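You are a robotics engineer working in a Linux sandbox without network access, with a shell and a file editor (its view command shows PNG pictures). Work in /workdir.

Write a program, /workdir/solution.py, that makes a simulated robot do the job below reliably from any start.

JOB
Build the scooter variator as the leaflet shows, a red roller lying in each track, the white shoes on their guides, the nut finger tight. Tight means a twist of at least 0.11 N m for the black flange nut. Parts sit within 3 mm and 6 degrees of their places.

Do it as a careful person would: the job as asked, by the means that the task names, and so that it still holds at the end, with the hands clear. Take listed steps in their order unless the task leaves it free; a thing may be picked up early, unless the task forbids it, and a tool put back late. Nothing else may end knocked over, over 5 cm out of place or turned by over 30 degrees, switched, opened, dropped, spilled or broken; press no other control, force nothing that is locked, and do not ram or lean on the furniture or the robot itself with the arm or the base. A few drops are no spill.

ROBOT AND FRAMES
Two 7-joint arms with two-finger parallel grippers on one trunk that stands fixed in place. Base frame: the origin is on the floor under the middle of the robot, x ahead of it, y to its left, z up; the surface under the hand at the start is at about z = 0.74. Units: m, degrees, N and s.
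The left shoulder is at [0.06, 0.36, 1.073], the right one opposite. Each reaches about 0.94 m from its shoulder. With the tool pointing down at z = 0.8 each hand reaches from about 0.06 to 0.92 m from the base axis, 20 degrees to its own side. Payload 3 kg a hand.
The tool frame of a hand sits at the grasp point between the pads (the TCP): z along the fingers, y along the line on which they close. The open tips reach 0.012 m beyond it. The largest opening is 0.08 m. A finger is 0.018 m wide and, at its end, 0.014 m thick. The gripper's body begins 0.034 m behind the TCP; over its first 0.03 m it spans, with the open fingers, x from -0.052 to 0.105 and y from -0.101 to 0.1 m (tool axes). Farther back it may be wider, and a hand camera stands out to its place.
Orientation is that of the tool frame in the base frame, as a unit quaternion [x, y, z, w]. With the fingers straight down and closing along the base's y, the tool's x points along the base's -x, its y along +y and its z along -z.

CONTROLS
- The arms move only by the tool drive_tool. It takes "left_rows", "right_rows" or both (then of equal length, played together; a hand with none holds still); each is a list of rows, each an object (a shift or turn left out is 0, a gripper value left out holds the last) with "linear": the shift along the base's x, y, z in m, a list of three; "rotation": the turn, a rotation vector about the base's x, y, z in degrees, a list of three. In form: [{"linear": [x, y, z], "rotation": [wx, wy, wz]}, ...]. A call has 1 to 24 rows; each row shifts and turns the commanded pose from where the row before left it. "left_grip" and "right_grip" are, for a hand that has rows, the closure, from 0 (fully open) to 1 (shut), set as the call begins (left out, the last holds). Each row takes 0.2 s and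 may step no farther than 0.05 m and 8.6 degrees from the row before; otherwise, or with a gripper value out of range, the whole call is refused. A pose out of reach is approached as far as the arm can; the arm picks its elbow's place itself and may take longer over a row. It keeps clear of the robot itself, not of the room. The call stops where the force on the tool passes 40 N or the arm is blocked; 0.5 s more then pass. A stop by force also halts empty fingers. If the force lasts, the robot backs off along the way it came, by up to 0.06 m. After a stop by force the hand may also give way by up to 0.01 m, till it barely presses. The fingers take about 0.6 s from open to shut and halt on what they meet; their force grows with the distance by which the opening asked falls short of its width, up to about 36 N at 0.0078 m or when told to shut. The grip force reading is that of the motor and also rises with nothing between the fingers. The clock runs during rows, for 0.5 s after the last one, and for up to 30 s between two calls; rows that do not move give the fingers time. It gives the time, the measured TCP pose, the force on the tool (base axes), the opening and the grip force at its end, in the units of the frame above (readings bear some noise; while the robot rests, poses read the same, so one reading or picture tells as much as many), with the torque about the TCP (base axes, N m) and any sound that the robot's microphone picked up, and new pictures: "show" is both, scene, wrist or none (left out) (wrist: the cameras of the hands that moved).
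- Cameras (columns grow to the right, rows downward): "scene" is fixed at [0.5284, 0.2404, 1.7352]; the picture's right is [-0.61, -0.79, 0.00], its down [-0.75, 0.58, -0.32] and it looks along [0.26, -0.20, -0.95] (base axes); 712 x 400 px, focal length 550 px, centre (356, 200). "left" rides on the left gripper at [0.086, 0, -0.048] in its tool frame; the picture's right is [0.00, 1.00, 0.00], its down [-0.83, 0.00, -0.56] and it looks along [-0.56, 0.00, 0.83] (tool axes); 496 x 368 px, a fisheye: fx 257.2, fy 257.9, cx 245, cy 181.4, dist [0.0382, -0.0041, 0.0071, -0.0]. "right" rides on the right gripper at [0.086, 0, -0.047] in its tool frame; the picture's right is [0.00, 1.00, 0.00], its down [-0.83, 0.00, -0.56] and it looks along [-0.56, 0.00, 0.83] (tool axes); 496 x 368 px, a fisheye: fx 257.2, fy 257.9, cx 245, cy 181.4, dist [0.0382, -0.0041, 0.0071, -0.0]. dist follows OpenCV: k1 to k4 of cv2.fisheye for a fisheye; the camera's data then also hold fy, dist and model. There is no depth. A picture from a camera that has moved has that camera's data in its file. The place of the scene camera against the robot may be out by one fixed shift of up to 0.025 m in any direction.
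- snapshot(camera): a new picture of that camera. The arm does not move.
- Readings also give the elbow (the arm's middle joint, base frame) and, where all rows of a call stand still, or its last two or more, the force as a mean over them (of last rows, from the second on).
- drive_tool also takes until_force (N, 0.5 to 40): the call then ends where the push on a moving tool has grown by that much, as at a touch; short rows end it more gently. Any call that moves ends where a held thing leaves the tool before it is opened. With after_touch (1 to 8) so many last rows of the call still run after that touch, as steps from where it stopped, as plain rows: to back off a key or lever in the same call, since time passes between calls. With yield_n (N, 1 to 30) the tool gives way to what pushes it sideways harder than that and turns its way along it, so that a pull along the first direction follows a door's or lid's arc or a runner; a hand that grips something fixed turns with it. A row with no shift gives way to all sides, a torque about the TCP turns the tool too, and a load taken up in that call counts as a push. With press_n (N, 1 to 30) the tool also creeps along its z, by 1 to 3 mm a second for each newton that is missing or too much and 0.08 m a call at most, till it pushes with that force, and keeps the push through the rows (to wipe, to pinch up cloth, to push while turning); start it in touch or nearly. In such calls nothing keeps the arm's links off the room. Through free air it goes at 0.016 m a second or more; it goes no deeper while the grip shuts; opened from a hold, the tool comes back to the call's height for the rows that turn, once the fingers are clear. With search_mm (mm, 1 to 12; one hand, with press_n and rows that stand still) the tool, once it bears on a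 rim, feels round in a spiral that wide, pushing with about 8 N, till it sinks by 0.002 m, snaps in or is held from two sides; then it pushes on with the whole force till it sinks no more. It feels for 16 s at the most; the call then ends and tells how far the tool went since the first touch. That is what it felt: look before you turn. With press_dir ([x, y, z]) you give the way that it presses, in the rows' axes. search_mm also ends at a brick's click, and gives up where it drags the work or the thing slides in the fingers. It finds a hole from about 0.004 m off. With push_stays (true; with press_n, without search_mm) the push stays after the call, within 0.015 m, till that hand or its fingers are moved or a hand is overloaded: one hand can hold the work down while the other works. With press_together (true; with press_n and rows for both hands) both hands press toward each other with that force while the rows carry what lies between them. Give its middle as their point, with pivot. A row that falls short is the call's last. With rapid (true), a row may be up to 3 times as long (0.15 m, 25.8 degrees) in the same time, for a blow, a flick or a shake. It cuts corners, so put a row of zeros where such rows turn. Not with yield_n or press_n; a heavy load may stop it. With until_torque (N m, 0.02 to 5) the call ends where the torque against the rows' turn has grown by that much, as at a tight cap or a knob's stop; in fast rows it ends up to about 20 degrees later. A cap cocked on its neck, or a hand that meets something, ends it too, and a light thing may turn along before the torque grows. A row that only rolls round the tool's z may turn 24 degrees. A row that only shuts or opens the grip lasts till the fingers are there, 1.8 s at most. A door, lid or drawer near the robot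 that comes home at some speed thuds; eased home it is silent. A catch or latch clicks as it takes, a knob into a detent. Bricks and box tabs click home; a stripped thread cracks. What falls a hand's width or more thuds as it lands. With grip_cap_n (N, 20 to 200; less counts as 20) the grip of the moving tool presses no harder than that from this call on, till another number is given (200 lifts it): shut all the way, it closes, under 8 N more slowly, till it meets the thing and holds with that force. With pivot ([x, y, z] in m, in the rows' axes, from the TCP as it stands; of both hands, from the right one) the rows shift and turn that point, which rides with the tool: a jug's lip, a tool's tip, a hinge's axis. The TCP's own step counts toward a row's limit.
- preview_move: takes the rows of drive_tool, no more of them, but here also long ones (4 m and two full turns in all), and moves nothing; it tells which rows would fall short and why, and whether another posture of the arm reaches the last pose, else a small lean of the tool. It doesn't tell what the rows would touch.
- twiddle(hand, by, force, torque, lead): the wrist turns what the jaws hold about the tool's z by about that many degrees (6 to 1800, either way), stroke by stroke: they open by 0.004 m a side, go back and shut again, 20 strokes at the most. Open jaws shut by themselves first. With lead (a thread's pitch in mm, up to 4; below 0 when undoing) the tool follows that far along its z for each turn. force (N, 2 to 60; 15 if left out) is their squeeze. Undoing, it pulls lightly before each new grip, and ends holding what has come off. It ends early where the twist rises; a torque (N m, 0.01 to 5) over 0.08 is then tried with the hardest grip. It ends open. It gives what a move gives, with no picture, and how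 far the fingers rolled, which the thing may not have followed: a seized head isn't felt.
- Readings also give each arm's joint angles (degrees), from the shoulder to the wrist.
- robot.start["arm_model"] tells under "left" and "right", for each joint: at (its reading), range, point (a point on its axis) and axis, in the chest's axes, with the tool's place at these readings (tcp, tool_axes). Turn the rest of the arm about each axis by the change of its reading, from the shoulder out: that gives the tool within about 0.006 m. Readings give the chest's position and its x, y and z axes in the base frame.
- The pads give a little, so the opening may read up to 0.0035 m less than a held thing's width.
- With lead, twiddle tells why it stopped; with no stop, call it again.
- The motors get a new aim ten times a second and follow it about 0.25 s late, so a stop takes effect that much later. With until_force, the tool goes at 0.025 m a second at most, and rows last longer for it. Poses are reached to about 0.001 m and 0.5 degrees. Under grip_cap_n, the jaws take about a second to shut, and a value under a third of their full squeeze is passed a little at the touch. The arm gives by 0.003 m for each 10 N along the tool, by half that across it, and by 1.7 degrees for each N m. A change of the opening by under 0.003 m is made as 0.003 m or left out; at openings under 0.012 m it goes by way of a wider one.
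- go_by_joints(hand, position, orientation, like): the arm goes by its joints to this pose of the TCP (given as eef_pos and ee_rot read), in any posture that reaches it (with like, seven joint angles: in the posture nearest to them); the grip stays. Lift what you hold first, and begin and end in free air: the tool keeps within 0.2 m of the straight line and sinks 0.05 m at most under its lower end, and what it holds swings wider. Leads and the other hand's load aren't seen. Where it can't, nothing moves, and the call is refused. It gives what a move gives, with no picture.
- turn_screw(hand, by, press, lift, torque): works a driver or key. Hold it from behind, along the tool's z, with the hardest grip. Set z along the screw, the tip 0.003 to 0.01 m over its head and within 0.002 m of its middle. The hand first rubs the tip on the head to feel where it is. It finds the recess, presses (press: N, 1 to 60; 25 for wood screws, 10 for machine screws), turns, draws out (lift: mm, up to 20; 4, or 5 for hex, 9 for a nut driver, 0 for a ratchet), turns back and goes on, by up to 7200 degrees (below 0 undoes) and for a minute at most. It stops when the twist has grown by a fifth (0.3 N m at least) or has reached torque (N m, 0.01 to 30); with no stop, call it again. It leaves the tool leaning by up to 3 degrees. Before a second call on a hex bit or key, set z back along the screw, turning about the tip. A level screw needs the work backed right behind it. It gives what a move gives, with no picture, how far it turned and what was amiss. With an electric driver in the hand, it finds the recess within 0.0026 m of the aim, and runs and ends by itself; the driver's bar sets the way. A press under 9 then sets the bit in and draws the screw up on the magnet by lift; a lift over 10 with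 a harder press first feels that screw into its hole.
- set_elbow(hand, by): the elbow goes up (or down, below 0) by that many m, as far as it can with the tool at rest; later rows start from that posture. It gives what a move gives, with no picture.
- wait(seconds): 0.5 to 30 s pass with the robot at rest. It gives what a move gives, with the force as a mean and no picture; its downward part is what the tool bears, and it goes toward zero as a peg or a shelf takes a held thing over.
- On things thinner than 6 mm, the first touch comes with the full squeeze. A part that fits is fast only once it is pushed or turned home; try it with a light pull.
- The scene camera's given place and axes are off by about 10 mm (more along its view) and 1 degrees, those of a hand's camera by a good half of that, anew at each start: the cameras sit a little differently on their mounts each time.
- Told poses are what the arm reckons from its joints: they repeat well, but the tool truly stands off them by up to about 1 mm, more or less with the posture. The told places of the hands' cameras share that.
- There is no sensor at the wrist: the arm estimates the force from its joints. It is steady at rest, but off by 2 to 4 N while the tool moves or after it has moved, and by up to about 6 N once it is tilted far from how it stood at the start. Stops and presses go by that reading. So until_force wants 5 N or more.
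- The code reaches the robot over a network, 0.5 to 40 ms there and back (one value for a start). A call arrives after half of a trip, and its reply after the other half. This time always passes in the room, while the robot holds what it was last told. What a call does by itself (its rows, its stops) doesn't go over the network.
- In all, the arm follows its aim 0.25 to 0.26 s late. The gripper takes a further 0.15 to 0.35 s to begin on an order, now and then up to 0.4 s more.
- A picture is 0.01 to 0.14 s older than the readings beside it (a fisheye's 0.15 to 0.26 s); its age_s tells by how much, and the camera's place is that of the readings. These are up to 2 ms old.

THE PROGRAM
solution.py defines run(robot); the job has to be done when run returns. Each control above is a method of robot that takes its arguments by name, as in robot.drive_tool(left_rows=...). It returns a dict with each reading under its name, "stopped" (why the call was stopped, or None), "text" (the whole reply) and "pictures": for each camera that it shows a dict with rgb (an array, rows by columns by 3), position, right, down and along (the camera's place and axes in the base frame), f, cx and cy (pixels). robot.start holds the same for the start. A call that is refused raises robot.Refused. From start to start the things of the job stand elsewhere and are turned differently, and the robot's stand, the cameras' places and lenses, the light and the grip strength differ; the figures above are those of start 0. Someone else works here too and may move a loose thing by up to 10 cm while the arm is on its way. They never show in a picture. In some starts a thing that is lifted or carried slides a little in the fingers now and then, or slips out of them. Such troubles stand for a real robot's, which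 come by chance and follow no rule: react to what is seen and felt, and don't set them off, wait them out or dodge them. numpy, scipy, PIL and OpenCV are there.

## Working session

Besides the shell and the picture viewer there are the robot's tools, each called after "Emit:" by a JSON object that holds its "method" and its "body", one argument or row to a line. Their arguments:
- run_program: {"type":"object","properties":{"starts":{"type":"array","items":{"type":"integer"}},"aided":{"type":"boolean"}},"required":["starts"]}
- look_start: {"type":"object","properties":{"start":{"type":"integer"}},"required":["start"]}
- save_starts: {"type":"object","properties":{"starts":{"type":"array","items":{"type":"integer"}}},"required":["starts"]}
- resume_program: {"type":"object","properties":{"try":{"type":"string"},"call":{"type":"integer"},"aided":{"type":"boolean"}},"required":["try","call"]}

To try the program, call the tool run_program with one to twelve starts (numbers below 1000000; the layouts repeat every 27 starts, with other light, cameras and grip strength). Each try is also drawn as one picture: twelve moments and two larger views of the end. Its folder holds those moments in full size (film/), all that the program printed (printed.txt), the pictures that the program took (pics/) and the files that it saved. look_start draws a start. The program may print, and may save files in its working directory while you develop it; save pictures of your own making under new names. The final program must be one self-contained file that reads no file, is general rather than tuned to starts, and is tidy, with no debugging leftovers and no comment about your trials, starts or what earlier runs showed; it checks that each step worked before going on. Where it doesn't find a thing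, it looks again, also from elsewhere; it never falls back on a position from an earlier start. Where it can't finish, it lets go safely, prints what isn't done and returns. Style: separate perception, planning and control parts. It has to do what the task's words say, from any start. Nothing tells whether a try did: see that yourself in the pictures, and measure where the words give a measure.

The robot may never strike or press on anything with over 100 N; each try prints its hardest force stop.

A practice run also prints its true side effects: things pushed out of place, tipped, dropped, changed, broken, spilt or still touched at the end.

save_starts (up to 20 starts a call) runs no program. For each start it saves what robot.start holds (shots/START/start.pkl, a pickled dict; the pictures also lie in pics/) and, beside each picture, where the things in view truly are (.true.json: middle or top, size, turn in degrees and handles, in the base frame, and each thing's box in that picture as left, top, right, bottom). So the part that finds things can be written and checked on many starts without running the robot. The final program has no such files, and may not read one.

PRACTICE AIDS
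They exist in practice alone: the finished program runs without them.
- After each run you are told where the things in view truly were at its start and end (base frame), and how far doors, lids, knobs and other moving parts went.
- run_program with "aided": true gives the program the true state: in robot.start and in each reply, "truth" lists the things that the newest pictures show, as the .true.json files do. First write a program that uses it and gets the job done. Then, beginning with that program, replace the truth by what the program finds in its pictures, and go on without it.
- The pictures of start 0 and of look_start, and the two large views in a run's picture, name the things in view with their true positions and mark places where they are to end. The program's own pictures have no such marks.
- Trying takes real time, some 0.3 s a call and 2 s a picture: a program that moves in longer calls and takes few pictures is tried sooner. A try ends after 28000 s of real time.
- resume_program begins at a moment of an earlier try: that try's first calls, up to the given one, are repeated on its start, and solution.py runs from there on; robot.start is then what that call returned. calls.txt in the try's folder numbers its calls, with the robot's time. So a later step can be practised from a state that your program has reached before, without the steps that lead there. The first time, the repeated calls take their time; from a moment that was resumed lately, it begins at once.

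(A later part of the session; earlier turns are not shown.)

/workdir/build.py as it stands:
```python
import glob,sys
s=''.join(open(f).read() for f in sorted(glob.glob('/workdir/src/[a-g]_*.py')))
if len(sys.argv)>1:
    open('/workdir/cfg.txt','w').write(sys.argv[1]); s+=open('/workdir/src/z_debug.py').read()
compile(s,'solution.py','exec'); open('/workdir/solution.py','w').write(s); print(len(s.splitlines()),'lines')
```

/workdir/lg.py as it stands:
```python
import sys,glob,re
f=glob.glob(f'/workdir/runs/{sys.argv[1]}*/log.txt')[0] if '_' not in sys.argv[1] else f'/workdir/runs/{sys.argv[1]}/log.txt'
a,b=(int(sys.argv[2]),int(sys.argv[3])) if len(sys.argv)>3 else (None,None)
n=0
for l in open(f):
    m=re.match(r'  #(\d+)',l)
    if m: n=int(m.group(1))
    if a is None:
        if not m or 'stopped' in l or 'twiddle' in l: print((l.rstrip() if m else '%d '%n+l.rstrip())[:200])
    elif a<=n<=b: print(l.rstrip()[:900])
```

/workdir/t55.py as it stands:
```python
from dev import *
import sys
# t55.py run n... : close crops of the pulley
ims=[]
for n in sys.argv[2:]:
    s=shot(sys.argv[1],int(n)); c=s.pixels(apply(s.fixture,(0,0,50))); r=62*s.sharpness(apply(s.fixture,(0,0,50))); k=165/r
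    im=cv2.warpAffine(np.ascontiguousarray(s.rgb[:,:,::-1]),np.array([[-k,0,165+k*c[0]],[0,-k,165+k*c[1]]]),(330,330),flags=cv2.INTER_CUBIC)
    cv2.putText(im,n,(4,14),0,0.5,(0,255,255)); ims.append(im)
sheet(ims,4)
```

```bash
cd /workdir; cat src/c_vision.py; sed -n 270,282p src/e_plan.py
```

```text
# ======================================================================================
# Perception: cameras and the fitting of shapes to pictures
# ======================================================================================

FIXED = 0.01


class Picture:
    """One picture with its lens. 'told' is the camera pose that the robot reports."""

    def __init__(self, data):
        self.rgb = np.ascontiguousarray(data["rgb"])
        self.image = cv2.GaussianBlur(self.rgb.astype(np.float32), (0, 0), 0.6)
        self.focal = np.array([data["f"], data.get("fy", data["f"])], float)
        self.centre = np.array([data["cx"], data["cy"]], float)
        self.dist = np.array(data["dist"], float) if data.get("model") == "fisheye" else None
        axes = np.array([data["right"], data["down"], data["along"]], float).T
        self.told = pose(np.array(data["position"]) * 1000, Rotation.from_matrix(axes).as_matrix())
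        self._field = None
        self._near = np.ones(self.rgb.shape[:2], np.uint8)

    def _stretch(self, angle):
        return 1 + sum(k * angle ** (2 * i + 2) for i, k in enumerate(self.dist))

    def project(self, points):
        """Pixels of points given in the camera frame."""
        if self.dist is None:
            scale = 1 / np.maximum(points[..., 2], 1e-6)
        else:
            radius = np.hypot(points[..., 0], points[..., 1]) + 1e-9
            angle = np.arctan2(radius, points[..., 2])
            scale = angle * self._stretch(np.minimum(angle, 1.4)) / radius
        return points[..., :2] * scale[..., None] * self.focal + self.centre

    def rays(self, pixels):
        """Directions, in the camera frame, of pixels."""
        flat = (np.asarray(pixels, float) - self.centre) / self.focal
        radius = np.linalg.norm(flat, axis=-1, keepdims=True) + 1e-9
        angle = np.arctan(radius)
        if self.dist is not None:
            for _ in range(8):
                angle = radius / self._stretch(angle)
        return np.concatenate([flat / radius * np.sin(angle), np.cos(angle)], -1)

    def inside(self, pixels, margin=5):
        return np.all((pixels > margin) & (pixels < np.array(self.rgb.shape[1::-1]) - 1 - margin), -1)

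    def from_above(self, camera, centre, half, step):
        """The picture laid onto the level plane through centre, and each cell's place."""
        ticks = np.arange(-half, half + step, step)
        places = np.stack([*np.meshgrid(centre[0] + ticks, centre[1] + ticks, indexing="ij"),
                           np.full((len(ticks),) * 2, centre[2])], -1)
        pixels = self.project(apply(invert(camera), places)).astype(np.float32)
        return cv2.remap(self.image, pixels[..., 0], pixels[..., 1], cv2.INTER_LINEAR), places

    def edge_field(self):
        """Per pixel, the edge direction as a doubled angle; length 1 on a clear edge, 0 off it."""
        if self._field is None:
            image = cv2.GaussianBlur(np.sqrt(self.image + 6) * 20, (0, 0), 0.6)
            gx, gy = (cv2.Sobel(image, cv2.CV_32F, *order, scale=1 / 8) for order in ((1, 0), (0, 1)))
            xx, yy, xy = (cv2.GaussianBlur(a.mean(-1), (0, 0), 0.6) for a in (gx * gx, gy * gy, gx * gy))
            floor = 4 + 2 * np.median(xx + yy)
            self._field = np.stack([xx - yy, 2 * xy], -1) / (xx + yy + floor)[..., None]
        return self._field

    def nearest_edges(self, pixels, normals, reach):
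        """Offset along each normal to the likeliest edge within reach, and how far to trust it."""
        steps = np.arange(-reach - 1.5, reach + 1.51, 0.5)
        across = normals[:, ::-1] * [-1, 1]
        profile = 0
        for side in (-1, 0, 1):
            grid = ((pixels + side * across)[:, None] + steps[:, None] * normals[:, None]).astype(np.float32)
            profile += cv2.remap(self.image, grid[..., 0], grid[..., 1], cv2.INTER_CUBIC,
                                 borderMode=cv2.BORDER_REPLICATE) / 3
        slope = np.sqrt(((profile[:, 2:] - profile[:, :-2]) ** 2).mean(-1))
        slope *= cv2.remap(self._near, grid[:, 1:-1, 0], grid[:, 1:-1, 1], cv2.INTER_NEAREST)
        before, here, after, steps = slope[:, :-2], slope[:, 1:-1], slope[:, 2:], steps[2:-2]
        merit = ((here >= before) & (here > after)) * np.sqrt(here) * np.exp(-0.5 * (steps / (0.6 * reach)) ** 2)
        best = np.arange(len(pixels)), merit.argmax(1)
        bend = np.minimum(before[best] - 2 * here[best] + after[best], -1e-6)
        trust = (merit[best] > 0) * np.clip((here[best] - 2) / 6, 0, 1)
        return (trust > 0) * (steps[best[1]] + 0.25 * (before[best] - after[best]) / bend), trust


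class Shot(Picture):
    """A hand camera's picture, with the hand's pose and opening, the camera's place on the hand
    and the colour in which it shows the bench."""

    def __init__(self, data, hand, opening, mount=None, wood=None):
        super().__init__(data)
        self.hand, self.opening, self.wood = hand, opening, wood
        self.mount = invert(hand) @ self.told if mount is None else mount
        self.blockers = [(finger_shape(opening), hand)]
        self._red = None

    @property
    def camera(self):
        return self.hand @ self.mount

    def among(self, bodies):
        """The same shot, known to have these posed shapes in view besides the fingers."""
        shot = copy.copy(self)
        shot.blockers, shot._red = self.blockers[:1] + bodies, None
        return shot

    def within(self, mask):
        """The same shot, with its edges counting only in and next to a mask."""
        shot = self.among(self.blockers[1:])
        shot._near = cv2.dilate(mask.astype(np.uint8), np.ones((7, 7)))
        shot._field = self.edge_field() * shot._near[..., None]
        return shot

    def for_kind(self, kind):
        """The shot as it shows this kind of part best: for a red one, blind to grey and to wood."""
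        if kind.tint != "red":
            return self
        if self._red is None:
            self._red = copy.copy(self)
            self._red.image = np.clip(self.image @ np.float32([[1.6] * 3, [-3.0] * 3, [1.4] * 3]) + 70, 0, 400)
            self._red._field = None
        return self._red

    def pixels(self, points):
        return self.project(apply(invert(self.camera), points))

    def sharpness(self, point):
        """Pixels to the mm at a point."""
        return self.focal[0] / np.linalg.norm(point - self.camera[:3, 3])

    def on_plane(self, pixels, origin, normal=UP):
        eye, rays = self.camera[:3, 3], self.rays(pixels) @ self.camera[:3, :3].T
        return eye + rays * (((origin - eye) @ normal) / (rays @ normal))[..., None]

    def sees(self, points, own=None):
        """Which of these points lie in the picture with nothing known, but their own shape, in front of them."""
        clear = self.inside(self.pixels(points))
        for shape, frame in self.blockers:
            if shape is not own:
                back = invert(frame)
                clear &= ~shape.hides(apply(back, points), apply(back, self.camera[:3, 3]))
        return clear

    def trace(self, shape, local):
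        """The visible edge points of a shape posed in the camera frame, their pixels and normals."""
        eye = invert(local)[:3, 3]
        points, tangents = shape.edges(eye, (self.camera @ local)[2, :3])
        keep = ~shape.hides(points, eye)
        if shape.boxes or shape.tubes:
            keep &= self.sees(apply(self.camera @ local, points), shape)
        points, tangents = points[keep], tangents[keep]
        pixels = self.project(apply(local, points))
        along = self.project(apply(local, points + tangents)) - pixels
        return points, pixels, along[:, ::-1] * [-1, 1] / (np.linalg.norm(along, axis=1, keepdims=True) + 1e-9)

    def match(self, shape, frame, span=0):
        """How well the shape's edges agree with the picture (0 to 1), at the best shift within
        span pixels, and that shift; None if too little of the shape is in view."""
        _, pixels, normals = self.trace(shape, invert(self.camera) @ frame)
        if len(pixels) < 0.2 * len(shape.points):
            return None, np.zeros(2)
        field = cv2.copyMakeBorder(self.edge_field(), span, span, span, span, cv2.BORDER_CONSTANT)
        columns, rows = np.rint(np.clip(pixels, 0, np.array(self.rgb.shape[1::-1]) - 1)).astype(int).T
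        windows = sliding_window_view(field, (2 * span + 1, 2 * span + 1), axis=(0, 1))[rows, columns]
        doubled = np.c_[normals[:, 0] ** 2 - normals[:, 1] ** 2, 2 * normals[:, 0] * normals[:, 1]]
        scores = np.tensordot(doubled.astype(np.float32), windows, 2) / len(pixels)
        row, column = np.unravel_index(scores.argmax(), scores.shape)
        return float(scores.max()), np.array([column - span, row - span], float)


def align(sights, sigma, reaches, start=None):
    """Least-squares fit of shapes to the edges in pictures.

    sights holds (shot, shape, place), where place(x) is the shape's pose in the camera frame.
    x is drawn toward 0 by its prior spread sigma; reaches are the search widths, in pixels."""
    sigma = np.asarray(sigma, float)
    u = np.zeros(len(sigma)) if start is None else start / sigma
    for reach in reaches:
        slopes, misses, trusts = [np.zeros((0, len(u)))], [np.zeros(0)], [np.zeros(0)]
        for shot, shape, place in sights:
            points, pixels, normals = shot.trace(shape, place(u * sigma))
            if len(points) == 0:
                continue
            offsets, trust = shot.nearest_edges(pixels, normals, reach)
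            moved = [shot.project(apply(place((u + step) * sigma), points)) for step in 1e-3 * np.eye(len(u))]
            slopes.append(((np.array(moved) - pixels) * normals).sum(-1).T * 1e3)
            misses.append(offsets)
            trusts.append(trust)
        slope, miss, trust = np.vstack(slopes), np.concatenate(misses), np.concatenate(trusts)
        step = np.zeros(len(u))
        for k in range(12):
            weight = trust / (1 + ((slope @ step - miss) / max(0.6, 0.5 * reach * 0.8 ** k)) ** 2) ** 2
            step = np.linalg.solve(slope.T @ (slope * weight[:, None]) + np.eye(len(u)), slope.T @ (weight * miss) - u)
        u = u + step
    return u * sigma


def refine(shots, shape, frame, axes, sigma, reaches=(3, 2, 1.5)):
    """The pose of a shape fitted to the shots; sigma is its freedom along and about the given axes."""
    local = invert(axes) @ frame
    sights = [(shot, shape, lambda x, view=invert(shot.camera) @ axes: view @ nudged(np.eye(4), x) @ local)
              for shot in shots]
    return axes @ nudged(np.eye(4), align(sights, sigma, reaches)) @ local


def scan(shot, shape, frames, span, anchor=(0, 0, 0), normal=UP):
    """Each pose slid within its plane to where it suits the shot best: (score, pose), best first."""
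    found = []
    for frame in frames:
        score, shift = shot.match(shape, frame, span)
        if score is not None:
            point = apply(frame, anchor)
            found.append((score, shifted(frame, shot.on_plane(shot.pixels(point) + shift, point, normal) - point)))
    return sorted(found, key=lambda item: -item[0])


# ======================================================================================
# Perception: the fixture and the calibration of the hand cameras
# ======================================================================================


def is_blue(image):
    red, green, blue = np.moveaxis(image, -1, 0)
    return (blue > 1.45 * red + 6) & (blue > 1.1 * green)


def find_base(picture, camera, centre, half):
    """Rough pose of the blue base, found as a square of its size; None if there is none."""
    step = 2.0
    image, places = picture.from_above(camera, centre + BASE_TOP * UP, half, step)
    count, labels, stats, _ = cv2.connectedComponentsWithStats(
        cv2.morphologyEx(is_blue(image).astype(np.uint8), cv2.MORPH_CLOSE, np.ones((3, 3))))
    for label in sorted(range(1, count), key=lambda k: -stats[k, cv2.CC_STAT_AREA])[:4]:
        middle, sides, yaw = cv2.minAreaRect(places[labels == label][:, :2].astype(np.float32))
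        if max(abs(side - 2 * BASE_HALF) for side in sides) < 22:
            return pose((*middle, centre[2]), spin(wrap(yaw, 90)))
    return None


def mount_from_pads(shots):
    """The camera's place on the hand, as far as the fingers in its pictures tell it."""
    pads = [(shot, pad_shape(shot.opening)) for shot in shots]

    def score(mount, span):
        return np.mean([shot.match(shape, shot.camera @ invert(mount), span)[0] for shot, shape in pads])

    def slid(mount, shot, shape):
        tip, (_, shift) = apply(invert(mount), (8, 0, 4)), shot.match(shape, shot.camera @ invert(mount), 50)
        return mount @ pose(tip - shot.rays(shot.project(tip) + shift) * np.linalg.norm(tip))

    def fitted(mount):
        sights = [(shot, shape, lambda x: invert(nudged(mount, x))) for shot, shape in pads]
        return nudged(mount, align(sights, [4, 4, 4, 0.5, 0.5, 0.5], (6, 4, 3, 2, 1.5)))

    guesses = [slid(shots[0].mount @ pose((0, 0, depth)), *pad) for depth in range(-28, 29, 2) for pad in pads]
    return max(map(fitted, sorted(guesses, key=lambda mount: score(mount, 3))[-6:]), key=lambda mount: score(mount, 0))


def calibrate(shots, fixture):
    """From shots of the bare fixture: the camera's place on the hand, the poses of the base and
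    of the pulley, and how well they fit.

    Each shot may stand a little off the pose that the arm reports for it."""
    mount = mount_from_pads(shots)
    for shot in shots:
        shot.mount = mount
    seen = [found[0][1] for found in (scan(shot, BASE, [fixture], 25, (0, 0, 25)) for shot in shots) if found]
    fixture = pose(np.median([frame[:3, 3] for frame in seen], 0), fixture[:3, :3])
    sigma = [3, 3, 3, 1, 1, 1] + [4, 4, 3, 0.15, 0.15, 3] + [0.25, 0.25, 0.25, 0.06, 0.06, 0.06] * len(shots)

    def fit(frames, reaches, start=None):
        sights = [(shot, pad_shape(shot.opening), lambda x: invert(nudged(mount, x))) for shot in shots]
        for (k, shot), (shape, frame) in itertools.product(enumerate(shots), frames):
            sights.append((shot, shape, lambda x, k=k, hand=shot.hand, frame=frame:
                           invert(nudged(hand, x[12 + 6 * k:]) @ nudged(mount, x)) @ nudged(fixture, x[6:]) @ frame))
        return align(sights, sigma, reaches, start)

    x = fit([(BASE, np.eye(4))], (7, 5, 3, 2))
    for shot in shots:
        shot.mount = nudged(mount, x)
    turns = [pose(rotation=spin(yaw)) for yaw in range(-60, 60, 2)]
    on_base = max(turns, key=lambda t: sum(shot.match(PULLEY, nudged(fixture, x[6:]) @ t, 1)[0] or 0 for shot in shots))
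    pulley = nudged(fixture, x[6:]) @ on_base
    pulley = refine(shots, PULLEY, pulley, pulley, [FIXED] * 5 + [2])
    on_base = pose(rotation=spin(bearing((invert(nudged(fixture, x[6:])) @ pulley)[:3, 0])))
    x = fit([(BASE, np.eye(4)), (PULLEY, on_base)], (2, 1.5), x)
    mount, base = nudged(mount, x), nudged(fixture, x[6:])
    for shot in shots:
        shot.mount = mount
    score = np.mean([shot.match(PULLEY, base @ on_base, 2)[0] or 0 for shot in shots])
    return mount, base, base @ on_base, score

        hand[2, 3] -= apply(hand @ like, kind.shape.points)[:, 2].min()
        drop = max(0, 2 - apply(hand, hand_points(30))[:, 2].min())
        sure = lean < (kind.basin if rest == 0 else min(kind.basin, 12)) and drop < kind.basin / 3
        ways.append(((4 * lean + 6 * drop) / kind.basin + UNSURE * (not sure), rest, shifted(hand, drop * UP)))
    return [way for way in ways if way[0] < UNSURE] or [min(ways, key=lambda way: way[0])]


class Seat:
    """A part's place in the variator, in the pulley's frame.

    narrows are the heights over the seat at which the part has to be lined up with something, floor
    the lowest level to which the finger tips may go. The part is lowered toward the height depth,
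    and is in if it comes within slack of that. equals are the turns of the part, in its own frame,
```

```bash
cd /workdir; python build.py "{'drops':{'sle':1,'rol':2,'ram':1,'sho':1,'nut':1},'p':0.5,'seed':11,'late':0.3}"
```

```text
2487 lines
```

Emit:
{"method": "run_program", "body": {
  "starts": [115,116,117,118,119,120,121],
  "aided": true
}}

```text
start 115: the program ran to its end; ended at 1463 s after 608 calls; force stops 0; side effects: none; picture: runs/059_start115/film.png
truly, at the start (base frame, m): pulley sleeve middle [0.606, 0.015, 0.761], turned -70.0 degrees; ramp plate middle [0.836, -0.17, 0.747], turned -71.0 degrees; red roller weight middle [0.757, 0.38, 0.757], turned -90.0 degrees; red roller weight middle [0.75, 0.33, 0.757], turned -90.0 degrees; red roller weight middle [0.755, 0.28, 0.757], turned -90.0 degrees; red roller weight middle [0.855, 0.38, 0.757], turned -90.0 degrees; red roller weight middle [0.855, 0.33, 0.757], turned -90.0 degrees; red roller weight middle [0.855, 0.28, 0.757], turned -90.0 degrees; white guide shoe middle [0.679, -0.2, 0.749], turned -19.0 degrees; white guide shoe middle [0.68, -0.135, 0.749], turned 13.0 degrees; white guide shoe middle [0.863, -0.302, 0.749], turned 31.0 degrees; black flange nut middle [0.8, -0.29, 0.746], turned -96.0 degrees
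truly, at the end (base frame, m): ramp plate middle [0.785, 0.06, 0.801], turned 150.0 degrees; white guide shoe middle [0.825, 0.06, 0.799], turned -1.0 degrees; white guide shoe middle [0.765, 0.026, 0.799], turned -120.0 degrees; white guide shoe middle [0.765, 0.095, 0.799], turned 120.0 degrees; black flange nut middle [0.785, 0.06, 0.815], turned 58.0 degrees; black damper rubber middle [0.685, -0.492, 0.754], turned -90.0 degrees; black damper rubber middle [0.685, -0.577, 0.754], turned -90.0 degrees; black damper rubber middle [0.81, -0.492, 0.754], turned -90.0 degrees; black damper rubber middle [0.81, -0.577, 0.754], turned -90.0 degrees
#114 Setback: the roller slipped out of the fingers.
#133 Setback: the roller slipped out of the fingers.
#171 Setback: the roller slipped out of the fingers.
#290 Setback: the ramp plate slipped out of the fingers.
#309 Setback: the ramp plate slipped out of the fingers.
#430 Setback: the shoe slipped out of the fingers.
#543 Setback: the nut slipped out of the fingers.
#607 The variator is built and its nut is tight.

start 116: the program ran to its end; ended at 1100 s after 490 calls; force stops 0; side effects: none; picture: runs/059_start116/film.png
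truly, at the start (base frame, m): pulley sleeve middle [0.762, -0.104, 0.761], turned -114.0 degrees; ramp plate middle [0.854, -0.09, 0.747], turned -72.0 degrees; red roller weight middle [0.755, 0.38, 0.757], turned -90.0 degrees; red roller weight middle [0.757, 0.33, 0.757], turned -90.0 degrees; red roller weight middle [0.755, 0.28, 0.757], turned -90.0 degrees; red roller weight middle [0.855, 0.38, 0.757], turned -90.0 degrees; red roller weight middle [0.855, 0.33, 0.757], turned -90.0 degrees; red roller weight middle [0.855, 0.28, 0.757], turned -90.0 degrees; white guide shoe middle [0.755, -0.145, 0.749], turned 3.0 degrees; white guide shoe middle [0.677, -0.125, 0.749], turned -27.0 degrees; white guide shoe middle [0.684, -0.183, 0.749], turned 22.0 degrees; black flange nut middle [0.873, -0.266, 0.746], turned -65.0 degrees; black damper rubber middle [0.685, -0.492, 0.754], turned -90.0 degrees
truly, at the end (base frame, m): ramp plate middle [0.785, 0.06, 0.801], turned -91.0 degrees; white guide shoe middle [0.765, 0.026, 0.799], turned -120.0 degrees; white guide shoe middle [0.825, 0.06, 0.799], turned -1.0 degrees; white guide shoe middle [0.766, 0.095, 0.799], turned 120.0 degrees; black flange nut middle [0.785, 0.06, 0.815], turned -1.0 degrees; black damper rubber middle [0.685, -0.492, 0.754], turned -90.0 degrees; black damper rubber middle [0.685, -0.577, 0.754], turned -90.0 degrees; black damper rubber middle [0.81, -0.492, 0.754], turned -90.0 degrees; black damper rubber middle [0.81, -0.577, 0.754], turned -90.0 degrees
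#101 Setback: the roller slipped out of the fingers.
#139 Setback: the roller slipped out of the fingers.
#258 Setback: the ramp plate slipped out of the fingers.
#416 Setback: the nut slipped out of the fingers.
#489 The variator is built and its nut is tight.

start 117: the program ran to its end; ended at 1162 s after 499 calls; force stops 0; side effects: none; picture: runs/059_start117/film.png
truly, at the start (base frame, m): pulley sleeve middle [0.662, -0.08, 0.761], turned -66.0 degrees; ramp plate middle [0.838, -0.074, 0.747], turned -93.0 degrees; red roller weight middle [0.755, 0.38, 0.757], turned -90.0 degrees; red roller weight middle [0.749, 0.306, 0.757], turned -90.0 degrees; red roller weight middle [0.755, 0.28, 0.757], turned -90.0 degrees; red roller weight middle [0.853, 0.358, 0.757], turned -90.0 degrees; red roller weight middle [0.855, 0.33, 0.757], turned -90.0 degrees; red roller weight middle [0.855, 0.28, 0.757], turned -90.0 degrees; white guide shoe middle [0.891, -0.186, 0.749], turned -5.0 degrees; white guide shoe middle [0.649, -0.201, 0.749], turned 13.0 degrees; white guide shoe middle [0.77, -0.168, 0.749], turned -23.0 degrees; black flange nut middle [0.812, -0.278, 0.746], turned -117.0 degrees; black damper rubber middle [0.685, -0.492, 0.754], turned -90.0 degrees
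truly, at the end (base frame, m): ramp plate middle [0.785, 0.06, 0.801], turned -91.0 degrees; red roller weight middle [0.762, 0.047, 0.778], turned 30.0 degrees; white guide shoe middle [0.766, 0.095, 0.799], turned 120.0 degrees; white guide shoe middle [0.825, 0.06, 0.799], turned -1.0 degrees; white guide shoe middle [0.765, 0.026, 0.799], turned -120.0 degrees; black flange nut middle [0.785, 0.06, 0.815], turned 6.0 degrees; black damper rubber middle [0.685, -0.492, 0.754], turned -90.0 degrees; black damper rubber middle [0.685, -0.577, 0.754], turned -90.0 degrees; black damper rubber middle [0.81, -0.492, 0.754], turned -90.0 degrees; black damper rubber middle [0.81, -0.577, 0.754], turned -90.0 degrees
#55 Setback: the sleeve slipped out of the fingers.
#116 Setback: the roller slipped out of the fingers.
#158 Setback: the roller slipped out of the fingers.
#266 Setback: the ramp plate slipped out of the fingers.
#339 Setback: the shoe slipped out of the fingers.
#498 The variator is built and its nut is tight.

start 118: the program ran to its end; ended at 1165 s after 505 calls; force stops 0; side effects: none; picture: runs/059_start118/film.png
truly, at the start (base frame, m): pulley sleeve middle [0.673, 0.036, 0.761], turned -57.0 degrees; ramp plate middle [0.898, -0.089, 0.747], turned -125.0 degrees; red roller weight middle [0.755, 0.38, 0.757], turned -90.0 degrees; red roller weight middle [0.765, 0.354, 0.757], turned -88.0 degrees; red roller weight middle [0.755, 0.28, 0.757], turned -90.0 degrees; red roller weight middle [0.858, 0.38, 0.757], turned -90.0 degrees; red roller weight middle [0.855, 0.33, 0.757], turned -90.0 degrees; red roller weight middle [0.855, 0.28, 0.757], turned -90.0 degrees; white guide shoe middle [0.657,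 -0.073, 0.749], turned -7.0 degrees; white guide shoe middle [0.662, -0.209, 0.749], turned 31.0 degrees; white guide shoe middle [0.673, -0.15, 0.749], turned -29.0 degrees; black flange nut middle [0.716, -0.18, 0.746], turned -107.0 degrees; black damper rubber middle [0.685, -0.492, 0.754], turned -90.0 degrees
truly, at the end (base frame, m): ramp plate middle [0.785, 0.06, 0.801], turned 149.0 degrees; white guide shoe middle [0.766, 0.095, 0.799], turned 120.0 degrees; white guide shoe middle [0.765, 0.026, 0.799], turned -120.0 degrees; white guide shoe middle [0.825, 0.06, 0.799], turned -1.0 degrees; black flange nut middle [0.785, 0.06, 0.815], turned -122.0 degrees; black damper rubber middle [0.685, -0.492, 0.754], turned -90.0 degrees; black damper rubber middle [0.685, -0.577, 0.754], turned -90.0 degrees; black damper rubber middle [0.81, -0.492, 0.754], turned -90.0 degrees; black damper rubber middle [0.81, -0.577, 0.754], turned -90.0 degrees
#52 Setback: the sleeve slipped out of the fingers.
#126 Setback: the roller slipped out of the fingers.
#145 Setback: the roller slipped out of the fingers.
#297 Setback: the ramp plate slipped out of the fingers.
#424 Setback: the nut slipped out of the fingers.
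#504 The variator is built and its nut is tight.

start 119: the program ran to its end; ended at 838 s after 373 calls; force stops 1, the hardest at 40 N; side effects: none; picture: runs/059_start119/film.png
truly, at the start (base frame, m): pulley sleeve middle [0.656, -0.046, 0.761], turned -60.0 degrees; ramp plate middle [0.831, -0.108, 0.747], turned -80.0 degrees; red roller weight middle [0.755, 0.38, 0.757], turned -90.0 degrees; red roller weight middle [0.747, 0.33, 0.757], turned -91.0 degrees; red roller weight middle [0.755, 0.28, 0.757], turned -90.0 degrees; red roller weight middle [0.855, 0.38, 0.757], turned -90.0 degrees; red roller weight middle [0.855, 0.33, 0.757], turned -90.0 degrees; red roller weight middle [0.855, 0.28, 0.757], turned -90.0 degrees; white guide shoe middle [0.746, -0.162, 0.749], turned 25.0 degrees; white guide shoe middle [0.823, -0.194, 0.749], turned 22.0 degrees; white guide shoe middle [0.689, -0.29, 0.749], turned 5.0 degrees; black flange nut middle [0.898, -0.203, 0.746], turned -91.0 degrees; black damper rubber middle [0.685, -0.492, 0.754], turned -90.0 degrees
truly, at the end (base frame, m): pulley sleeve middle [0.785, 0.06, 0.773], turned 123.0 degrees; ramp plate middle [0.831, -0.108, 0.747], turned -80.0 degrees; red roller weight middle [0.805, 0.191, 0.749], turned -121.0 degrees; red roller weight middle [0.813, 0.075, 0.785], turned -126.0 degrees; red roller weight middle [0.807, 0.047, 0.785], turned 60.0 degrees; red roller weight middle [0.855, 0.38, 0.757], turned -90.0 degrees; red roller weight middle [0.855, 0.33, 0.757], turned -90.0 degrees; red roller weight middle [0.855, 0.28, 0.757], turned -90.0 degrees; white guide shoe middle [0.746, -0.162, 0.749], turned 25.0 degrees; white guide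 shoe middle [0.823, -0.194, 0.749], turned 22.0 degrees; white guide shoe middle [0.689, -0.29, 0.749], turned 5.0 degrees; black flange nut middle [0.898, -0.203, 0.746], turned -91.0 degrees; black damper rubber middle [0.685, -0.492, 0.754], turned -90.0 degrees; black damper rubber middle [0.685, -0.577, 0.754], turned -90.0 degrees; black damper rubber middle [0.81, -0.492, 0.754], turned -90.0 degrees; black damper rubber middle [0.81, -0.577, 0.754], turned -90.0 degrees
#76 Setback: the roller slipped out of the fingers.
#95 Setback: the roller slipped out of the fingers.
#111 Setback: a roller had strayed onto the fixture.
#126 Setback: a roller had strayed onto the fixture.
#141 Setback: a roller had strayed onto the fixture.
#176 Setback: a roller doesn't sit right.
#190 Setback: a roller had strayed onto the fixture.
#205 Setback: a roller had strayed onto the fixture.
#221 Setback: a roller had strayed onto the fixture.
#236 Setback: a roller had strayed onto the fixture.
#251 Setback: a roller had strayed onto the fixture.
#267 Setback: a roller had strayed onto the fixture.
#281 Setback: a roller had strayed onto the fixture.
#296 Setback: a roller had strayed onto the fixture.
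#312 Setback: a roller had strayed onto the fixture.
#368 Setback: the roller doesn't go in.
#368 Giving up, as the roller step keeps going wrong. Not done: roller (5 of 6 not in place), ramp plate (1 of 1 not in place), shoe (3 of 3 not in place), nut (1 of 1 not in place), tightening the nut.

start 120: the program ran to its end; ended at 1232 s after 516 calls; force stops 0; side effects: none; picture: runs/059_start120/film.png
truly, at the start (base frame, m): pulley sleeve middle [0.703, -0.114, 0.761], turned -114.0 degrees; ramp plate middle [0.893, -0.172, 0.747], turned -75.0 degrees; red roller weight middle [0.755, 0.38, 0.757], turned -90.0 degrees; red roller weight middle [0.757, 0.33, 0.757], turned -90.0 degrees; red roller weight middle [0.755, 0.28, 0.757], turned -90.0 degrees; red roller weight middle [0.855, 0.38, 0.757], turned -90.0 degrees; red roller weight middle [0.855, 0.33, 0.757], turned -90.0 degrees; red roller weight middle [0.855, 0.28, 0.757], turned -90.0 degrees; white guide shoe middle [0.768, -0.071, 0.749], turned 7.0 degrees; white guide shoe middle [0.705, -0.174, 0.749], turned 18.0 degrees; white guide shoe middle [0.845, -0.288, 0.749], turned -13.0 degrees; black flange nut middle [0.806, -0.177, 0.746], turned -85.0 degrees; black damper rubber middle [0.685, -0.492, 0.754], turned -90.0 degrees
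truly, at the end (base frame, m): ramp plate middle [0.785, 0.06, 0.801], turned 149.0 degrees; white guide shoe middle [0.765, 0.026, 0.799], turned -120.0 degrees; white guide shoe middle [0.766, 0.094, 0.799], turned 119.0 degrees; white guide shoe middle [0.825, 0.06, 0.799], turned 0.0 degrees; black flange nut middle [0.785, 0.06, 0.815], turned -119.0 degrees; black damper rubber middle [0.685, -0.492, 0.754], turned -90.0 degrees; black damper rubber middle [0.685, -0.577, 0.754], turned -90.0 degrees; black damper rubber middle [0.81, -0.492, 0.754], turned -90.0 degrees; black damper rubber middle [0.81, -0.577, 0.754], turned -90.0 degrees
#121 Setback: the roller slipped out of the fingers.
#140 Setback: the roller slipped out of the fingers.
#261 Setback: the ramp plate slipped out of the fingers.
#365 Setback: the shoe slipped out of the fingers.
#515 The variator is built and its nut is tight.

start 121: the program ran to its end; ended at 1489 s after 635 calls; force stops 0; side effects: none; picture: runs/059_start121/film.png
truly, at the start (base frame, m): pulley sleeve middle [0.705, -0.043, 0.761], turned -81.0 degrees; ramp plate middle [0.849, -0.114, 0.747], turned -81.0 degrees; red roller weight middle [0.754, 0.38, 0.757], turned -90.0 degrees; red roller weight middle [0.755, 0.299, 0.757], turned -91.0 degrees; red roller weight middle [0.755, 0.28, 0.757], turned -90.0 degrees; red roller weight middle [0.853, 0.38, 0.757], turned -90.0 degrees; red roller weight middle [0.85, 0.33, 0.757], turned -90.0 degrees; red roller weight middle [0.855, 0.28, 0.757], turned -90.0 degrees; white guide shoe middle [0.668, -0.151, 0.749], turned -3.0 degrees; white guide shoe middle [0.745, -0.141, 0.749], turned 18.0 degrees; white guide shoe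 middle [0.717, -0.224, 0.749], turned -3.0 degrees; black flange nut middle [0.898, -0.253, 0.746], turned -97.0 degrees
truly, at the end (base frame, m): ramp plate middle [0.785, 0.06, 0.801], turned -91.0 degrees; red roller weight middle [0.762, 0.047, 0.778], turned 30.0 degrees; white guide shoe middle [0.825, 0.06, 0.799], turned 0.0 degrees; white guide shoe middle [0.766, 0.095, 0.799], turned 120.0 degrees; white guide shoe middle [0.765, 0.026, 0.799], turned -120.0 degrees; black flange nut middle [0.785, 0.06, 0.815], turned -2.0 degrees; black damper rubber middle [0.685, -0.492, 0.754], turned -90.0 degrees; black damper rubber middle [0.685, -0.577, 0.754], turned -90.0 degrees; black damper rubber middle [0.81, -0.492, 0.754], turned -90.0 degrees; black damper rubber middle [0.81, -0.577, 0.754], turned -90.0 degrees
#77 Setback: the roller slipped out of the fingers.
#96 Setback: the roller slipped out of the fingers.
#244 Setback: the ramp plate slipped out of the fingers.
#329 Setback: the shoe slipped out of the fingers.
#462 Setback: the shoe slipped out of the fingers.
#572 Setback: the nut slipped out of the fingers.
#634 The variator is built and its nut is tight.
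```

```bash
cd /workdir; python lg.py 059_start119 88 178 | grep -v "fixture\|show=wrist\|evidence roller [0-9]* 2 -0" | cut -c1-170; python t55.py 059_start119 $(ls runs/059_start119/s[0-9]*.pkl | sed 's/.*s\([0-9]*\).pkl/\1/' | awk '$1>98 && $1<185' | sed 's/^0//' | head -40 | awk 'NR%2==0' | head -12)
```

```text
 seen roller 0 804.6 177.1 749.2 0.80 true 0.4 -0.1 -0.2 yaw -115
  #89 l 2 | 802.9 173.5 782.4 F -0.8 0.7 0.9 w25.8
  #90 l 6 til_force=8 | 802.3 172.6 759.0 F -0.3 -0.1 0.5 w25.8
  #91 l 4 left_grip=1.0 | 802.4 172.7 759.0 F -0.8 0.2 1.0 w13.2
 gripped -0.6 -0.1 0.0 / 0.0 -0.0 -0.1 0.92 true 0.9 0.4 -0.1 yaw -115
*** DROP at row 12 of 15
  #93 l 12 | 804.2 83.0 846.9 F -0.8 -0.1 0.5 w13.2
  #94 l 3 left_grip=0.4 | 804.7 70.5 827.6 F 0.1 -0.3 -0.3 w48.3
  #95 l 2 left_grip=0.55 | 804.6 70.5 827.7 F 0.1 -0.4 -0.3 w36.3
!!! Setback: the roller slipped out of the fingers.
=== recover roller 30 call 95 clock 191.1
  #96 l 3 left_grip=0.47 | 804.6 70.5 827.6 F 0.1 -0.4 -0.3 w42.3
  #97 l 2 | 801.6 69.4 857.1 F -0.9 1.1 -0.3 w42.3
  #98 l 7 left_grip=0.0 | 774.8 46.4 897.0 F -0.9 0.7 0.5 w80.1
inspect 804.6 70.5 827.7 230
known: rol(854,281,757)0.74 rol(747,330,757)0.78 rol(854,380,757)0.73 rol(854,330,757)0.73 rol(755,380,757)0.76
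  #100 l 6 left_grip=0.0 | 764.3 25.8 872.6 F -0.2 1.9 0.6 w80.1
  #102 l 9 left_grip=0.0 | 783.8 59.6 866.8 F -0.5 -0.7 0.6 w80.1
 seen roller -1 812.5 43.3 783.8 0.72 true -0.5 0.7 1.2 yaw 60
compared
known: rol(854,281,757)0.74 rol(747,330,757)0.78 rol(854,380,757)0.73 rol(854,330,757)0.73 rol(755,380,757)0.76 rol-1(813,43,784)0.72
=== fit roller 30 call 103 clock 201.8
push left roller -1 812.5 43.3 783.8 by 0.0 -85.0 0.0 axis [ 0.26 -0.   -0.97]
  #104 l 17 left_grip=1.0 | 794.5 73.0 863.4 F -1.8 -0.6 0.7 w0.0
  #105 l 2 | 804.4 75.1 828.1 F 0.0 0.0 1.3 w0.0
  #106 l 6 til_force=8 | 810.2 73.2 805.5 F -1.2 -0.4 1.7 w0.0
  #107 l 18 til_force=8 | 812.0 59.0 809.5 F -1.2 0.6 2.5 w0.0 stopped in row 5 (left hand): the force on the tool changed by as much as was asked; the c
  #108 l 3 | 802.0 59.3 847.8 F -0.1 0.6 0.8 w0.0
  #109 l 24 left_grip=0.0 | 776.8 -46.3 837.9 F 0.0 1.8 1.3 w80.1
  #110 l 4 left_grip=0.0 | 775.2 -54.4 824.7 F -2.4 0.2 0.8 w80.1
inspect 812.5 -41.7 783.8 170
known: rol(854,281,757)0.74 rol(747,330,757)0.78 rol(854,380,757)0.73 rol(854,330,757)0.73 rol(755,380,757)0.76
=== recover roller 30 call 111 clock 223.2
  #112 l 3 left_grip=0.0 | 775.3 -54.2 824.8 F -2.5 0.2 0.8 w80.1
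  #113 l 2 | 759.6 -60.2 849.9 F -1.1 0.5 2.1 w80.1
  #114 l 4 left_grip=0.0 | 738.2 -65.7 885.5 F -1.0 0.6 1.1 w80.1
inspect 775.3 -54.2 824.8 230
known: rol(854,281,757)0.74 rol(747,330,757)0.78 rol(854,380,757)0.73 rol(854,330,757)0.73 rol(755,380,757)0.76
  #116 l 10 left_grip=0.0 | 763.8 25.9 872.3 F -1.6 1.3 0.5 w80.1
  #118 l 9 left_grip=0.0 | 784.1 59.5 866.9 F -1.4 -0.1 1.1 w80.1
 seen roller -1 813.6 42.4 785.3 0.78 true 0.4 0.6 0.7 yaw -17
compared
known: rol(854,281,757)0.74 rol(747,330,757)0.78 rol(854,380,757)0.73 rol(854,330,757)0.73 rol(755,380,757)0.76 rol-1(814,42,785)0.78
=== fit roller 30 call 119 clock 234.8
push left roller -1 813.6 42.4 785.3 by 0.0 55.0 0.0 axis [ 0.22 -0.13 -0.97]
  #120 l 15 left_grip=1.0 | 798.3 20.9 864.3 F -0.4 0.6 1.5 w0.0
  #121 l 2 | 806.1 15.6 830.3 F 0.3 0.1 0.3 w0.0
  #122 l 6 til_force=8 | 812.1 13.8 807.9 F -1.5 -0.5 0.8 w0.0
  #123 l 12 til_force=8 | 811.8 33.8 808.7 F -1.4 0.0 2.6 w0.0 stopped in row 6 (left hand): the force on the tool changed by as much as was asked; the c
  #124 l 2 | 803.4 38.1 845.2 F -1.7 -0.4 -0.2 w0.0
  #125 l 6 left_grip=0.0 | 774.2 98.9 853.7 F -0.9 -0.3 1.5 w79.8
inspect 813.6 97.4 785.3 170
known: rol(854,281,757)0.74 rol(747,330,757)0.78 rol(854,380,757)0.73 rol(854,330,757)0.73 rol(755,380,757)0.76
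=== recover roller 30 call 126 clock 250.7
  #127 l 3 left_grip=0.0 | 774.2 98.8 853.5 F -1.0 -0.2 1.5 w79.8
  #128 l 2 | 756.9 98.6 878.9 F 0.0 -1.2 1.7 w79.8
  #129 l 3 left_grip=0.0 | 735.8 100.4 896.1 F -0.3 -0.4 2.4 w79.8
inspect 774.2 98.8 853.5 230
known: rol(854,281,757)0.74 rol(747,330,757)0.78 rol(854,380,757)0.73 rol(854,330,757)0.73 rol(755,380,757)0.76
  #131 l 14 left_grip=0.0 | 765.2 26.4 872.1 F -0.9 2.0 0.6 w79.8
  #133 l 9 left_grip=0.0 | 783.8 58.8 866.9 F -1.0 -0.5 0.4 w79.8
 evidence roller 330 2 0.04
 seen roller -1 811.0 44.7 784.3 0.74 true -0.0 0.3 0.7 yaw 61
compared
known: rol(854,281,757)0.74 rol(747,330,757)0.78 rol(854,380,757)0.73 rol(854,330,757)0.73 rol(755,380,757)0.76 rol-1(811,45,784)0.74
=== fit roller 30 call 134 clock 264.2
push left roller -1 811.0 44.7 784.3 by -12.6 3.4 0.0 axis [ 0.5  -0.   -0.87]
  #135 l 18 left_grip=1.0 | 796.7 38.4 859.5 F -1.0 -0.2 1.0 w0.0
  #136 l 2 | 813.9 40.3 829.7 F -0.2 0.8 0.7 w0.0
  #137 l 6 til_force=8 | 826.5 38.8 808.2 F -2.0 -0.7 0.3 w0.0
  #138 l 4 til_force=8 | 814.2 43.4 808.0 F -0.4 -0.8 1.7 w0.0
  #139 l 3 | 794.0 43.8 842.5 F -1.2 1.3 1.4 w0.0
  #140 l 6 left_grip=0.0 | 762.2 62.1 848.1 F -0.9 -1.4 1.1 w79.8
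inspect 798.5 48.1 784.3 170
known: rol(854,281,757)0.74 rol(747,330,757)0.78 rol(854,380,757)0.73 rol(854,330,757)0.73 rol(755,380,757)0.76
=== recover roller 30 call 141 clock 278.2
  #142 l 3 left_grip=0.0 | 762.3 62.2 848.2 F -1.0 -1.4 1.2 w79.8
  #143 l 2 | 746.8 67.8 872.8 F -1.7 -1.2 0.8 w79.8
  #144 l 3 left_grip=0.0 | 725.1 76.9 896.5 F 0.3 -1.6 1.4 w79.8
inspect 762.3 62.2 848.2 230
known: rol(854,281,757)0.74 rol(747,330,757)0.78 rol(854,380,757)0.73 rol(854,330,757)0.73 rol(755,380,757)0.76
  #146 l 18 left_grip=0.0 | 764.5 26.2 873.0 F -0.1 0.9 1.5 w79.8
  #148 l 9 left_grip=0.0 | 783.5 59.8 866.7 F -0.4 0.0 1.2 w79.8
 evidence roller 330 2 0.66
compared
known: rol(854,281,757)0.74 rol(747,330,757)0.78 rol(854,380,757)0.73 rol(854,330,757)0.73 rol(755,380,757)0.76
=== fit roller 30 call 149 clock 298.2
pick left roller 0 747.3 330.1 757.2 w14 yaw -91 tilt 0 cant 0 skew 0 off 4 stretch 608
  #150 l 9 left_grip=0.68 | 747.8 325.7 871.8 F -1.4 -0.4 0.1 w25.8
  #152 l 3 | 747.0 326.1 808.8 F 0.0 -0.3 0.1 w25.8
 seen roller 0 746.6 330.5 757.2 0.81 true 0.4 -0.5 -0.2 yaw -91
  #154 l 2 | 746.3 325.5 791.2 F -0.5 1.0 0.6 w25.8
  #155 l 6 til_force=8 | 746.1 326.7 766.1 F -1.2 -0.4 -0.5 w25.8
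  #156 l 4 left_grip=1.0 | 746.1 326.6 766.1 F -1.2 -0.5 -0.5 w13.2
 gripped 0.7 -0.0 -0.0 / -0.0 -0.0 -0.0 0.85 true -0.2 -1.1 -0.2 yaw -92
  #158 l 24 | 804.8 94.4 839.1 F -0.6 0.0 -1.2 w13.2
  #159 l 5 | 805.0 71.8 827.2 F -1.0 0.3 -0.5 w13.2
 in hand 0.0 0.0 0.0 / 0.0 -0.0 0.0 0.77 true -0.1 -0.1 0.3 yaw -150
  #161 l 4 til_force=7 | 803.9 70.8 812.0 F -0.4 -0.2 0.7 w13.2
 in hand -2.2 -0.0 1.9 / 0.0 -7.6 -0.0 0.89 true 1.6 0.8 2.3 yaw -150
  #163 l 2 | 804.2 70.7 809.8 F -0.4 0.2 1.0 w13.2
  #164 l 4 til_force=7 | 804.4 71.0 808.3 F -0.9 0.2 1.9 w13.2 stopped in row 3 (left hand): the force on the tool changed by as much as was asked; the c
  #165 l 3 til_force=7 | 804.5 68.7 807.2 F -1.4 0.3 0.8 w13.2 stopped in row 3 (left hand): the force on the tool changed by as much as was asked; the c
  #166 l 2 press_n=10 search_mm=2 | 805.2 72.2 806.4 F -2.8 0.2 2.0 w13.2 stopped in row 2 (left hand): the force on the tool passed its limit at 40 N (the readings
  #167 l 3 til_force=7 | 805.2 72.7 805.1 F -2.1 1.3 1.3 w13.2 stopped in row 2 (left hand): the force on the tool changed by as much as was asked; the c
  #168 l 2 press_n=10 search_mm=2 | 804.4 76.9 800.2 F -0.2 1.0 1.7 w13.2 stopped in row 2 (left hand): it sank and bears again, or is held from two sides; the comm
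  #169 l 3 left_grip=0.76 | 804.8 78.0 800.9 F -0.1 2.2 2.5 w18.9
  #170 l 3 | 804.4 77.1 845.1 F -0.3 1.0 0.0 w19.2
  #171 l 3 left_grip=0.38 | 804.4 77.1 845.1 F -0.4 0.9 -0.1 w50.1
 evidence roller 30 1 -0.01
  #173 l 10 left_grip=0.0 | 764.6 25.5 872.3 F 0.5 0.9 0.4 w80.1
  #175 l 9 left_grip=0.0 | 783.3 59.3 866.2 F -0.7 0.2 0.5 w80.1
!!! Setback: a roller doesn't sit right.
=== recover roller 30 call 176 clock 348.9
  #177 l 3 left_grip=0.0 | 783.4 59.3 866.3 F -0.7 0.2 0.5 w80.1
  #178 l 2 | 783.7 59.1 896.3 F -1.8 -0.1 0.6 w80.1
```

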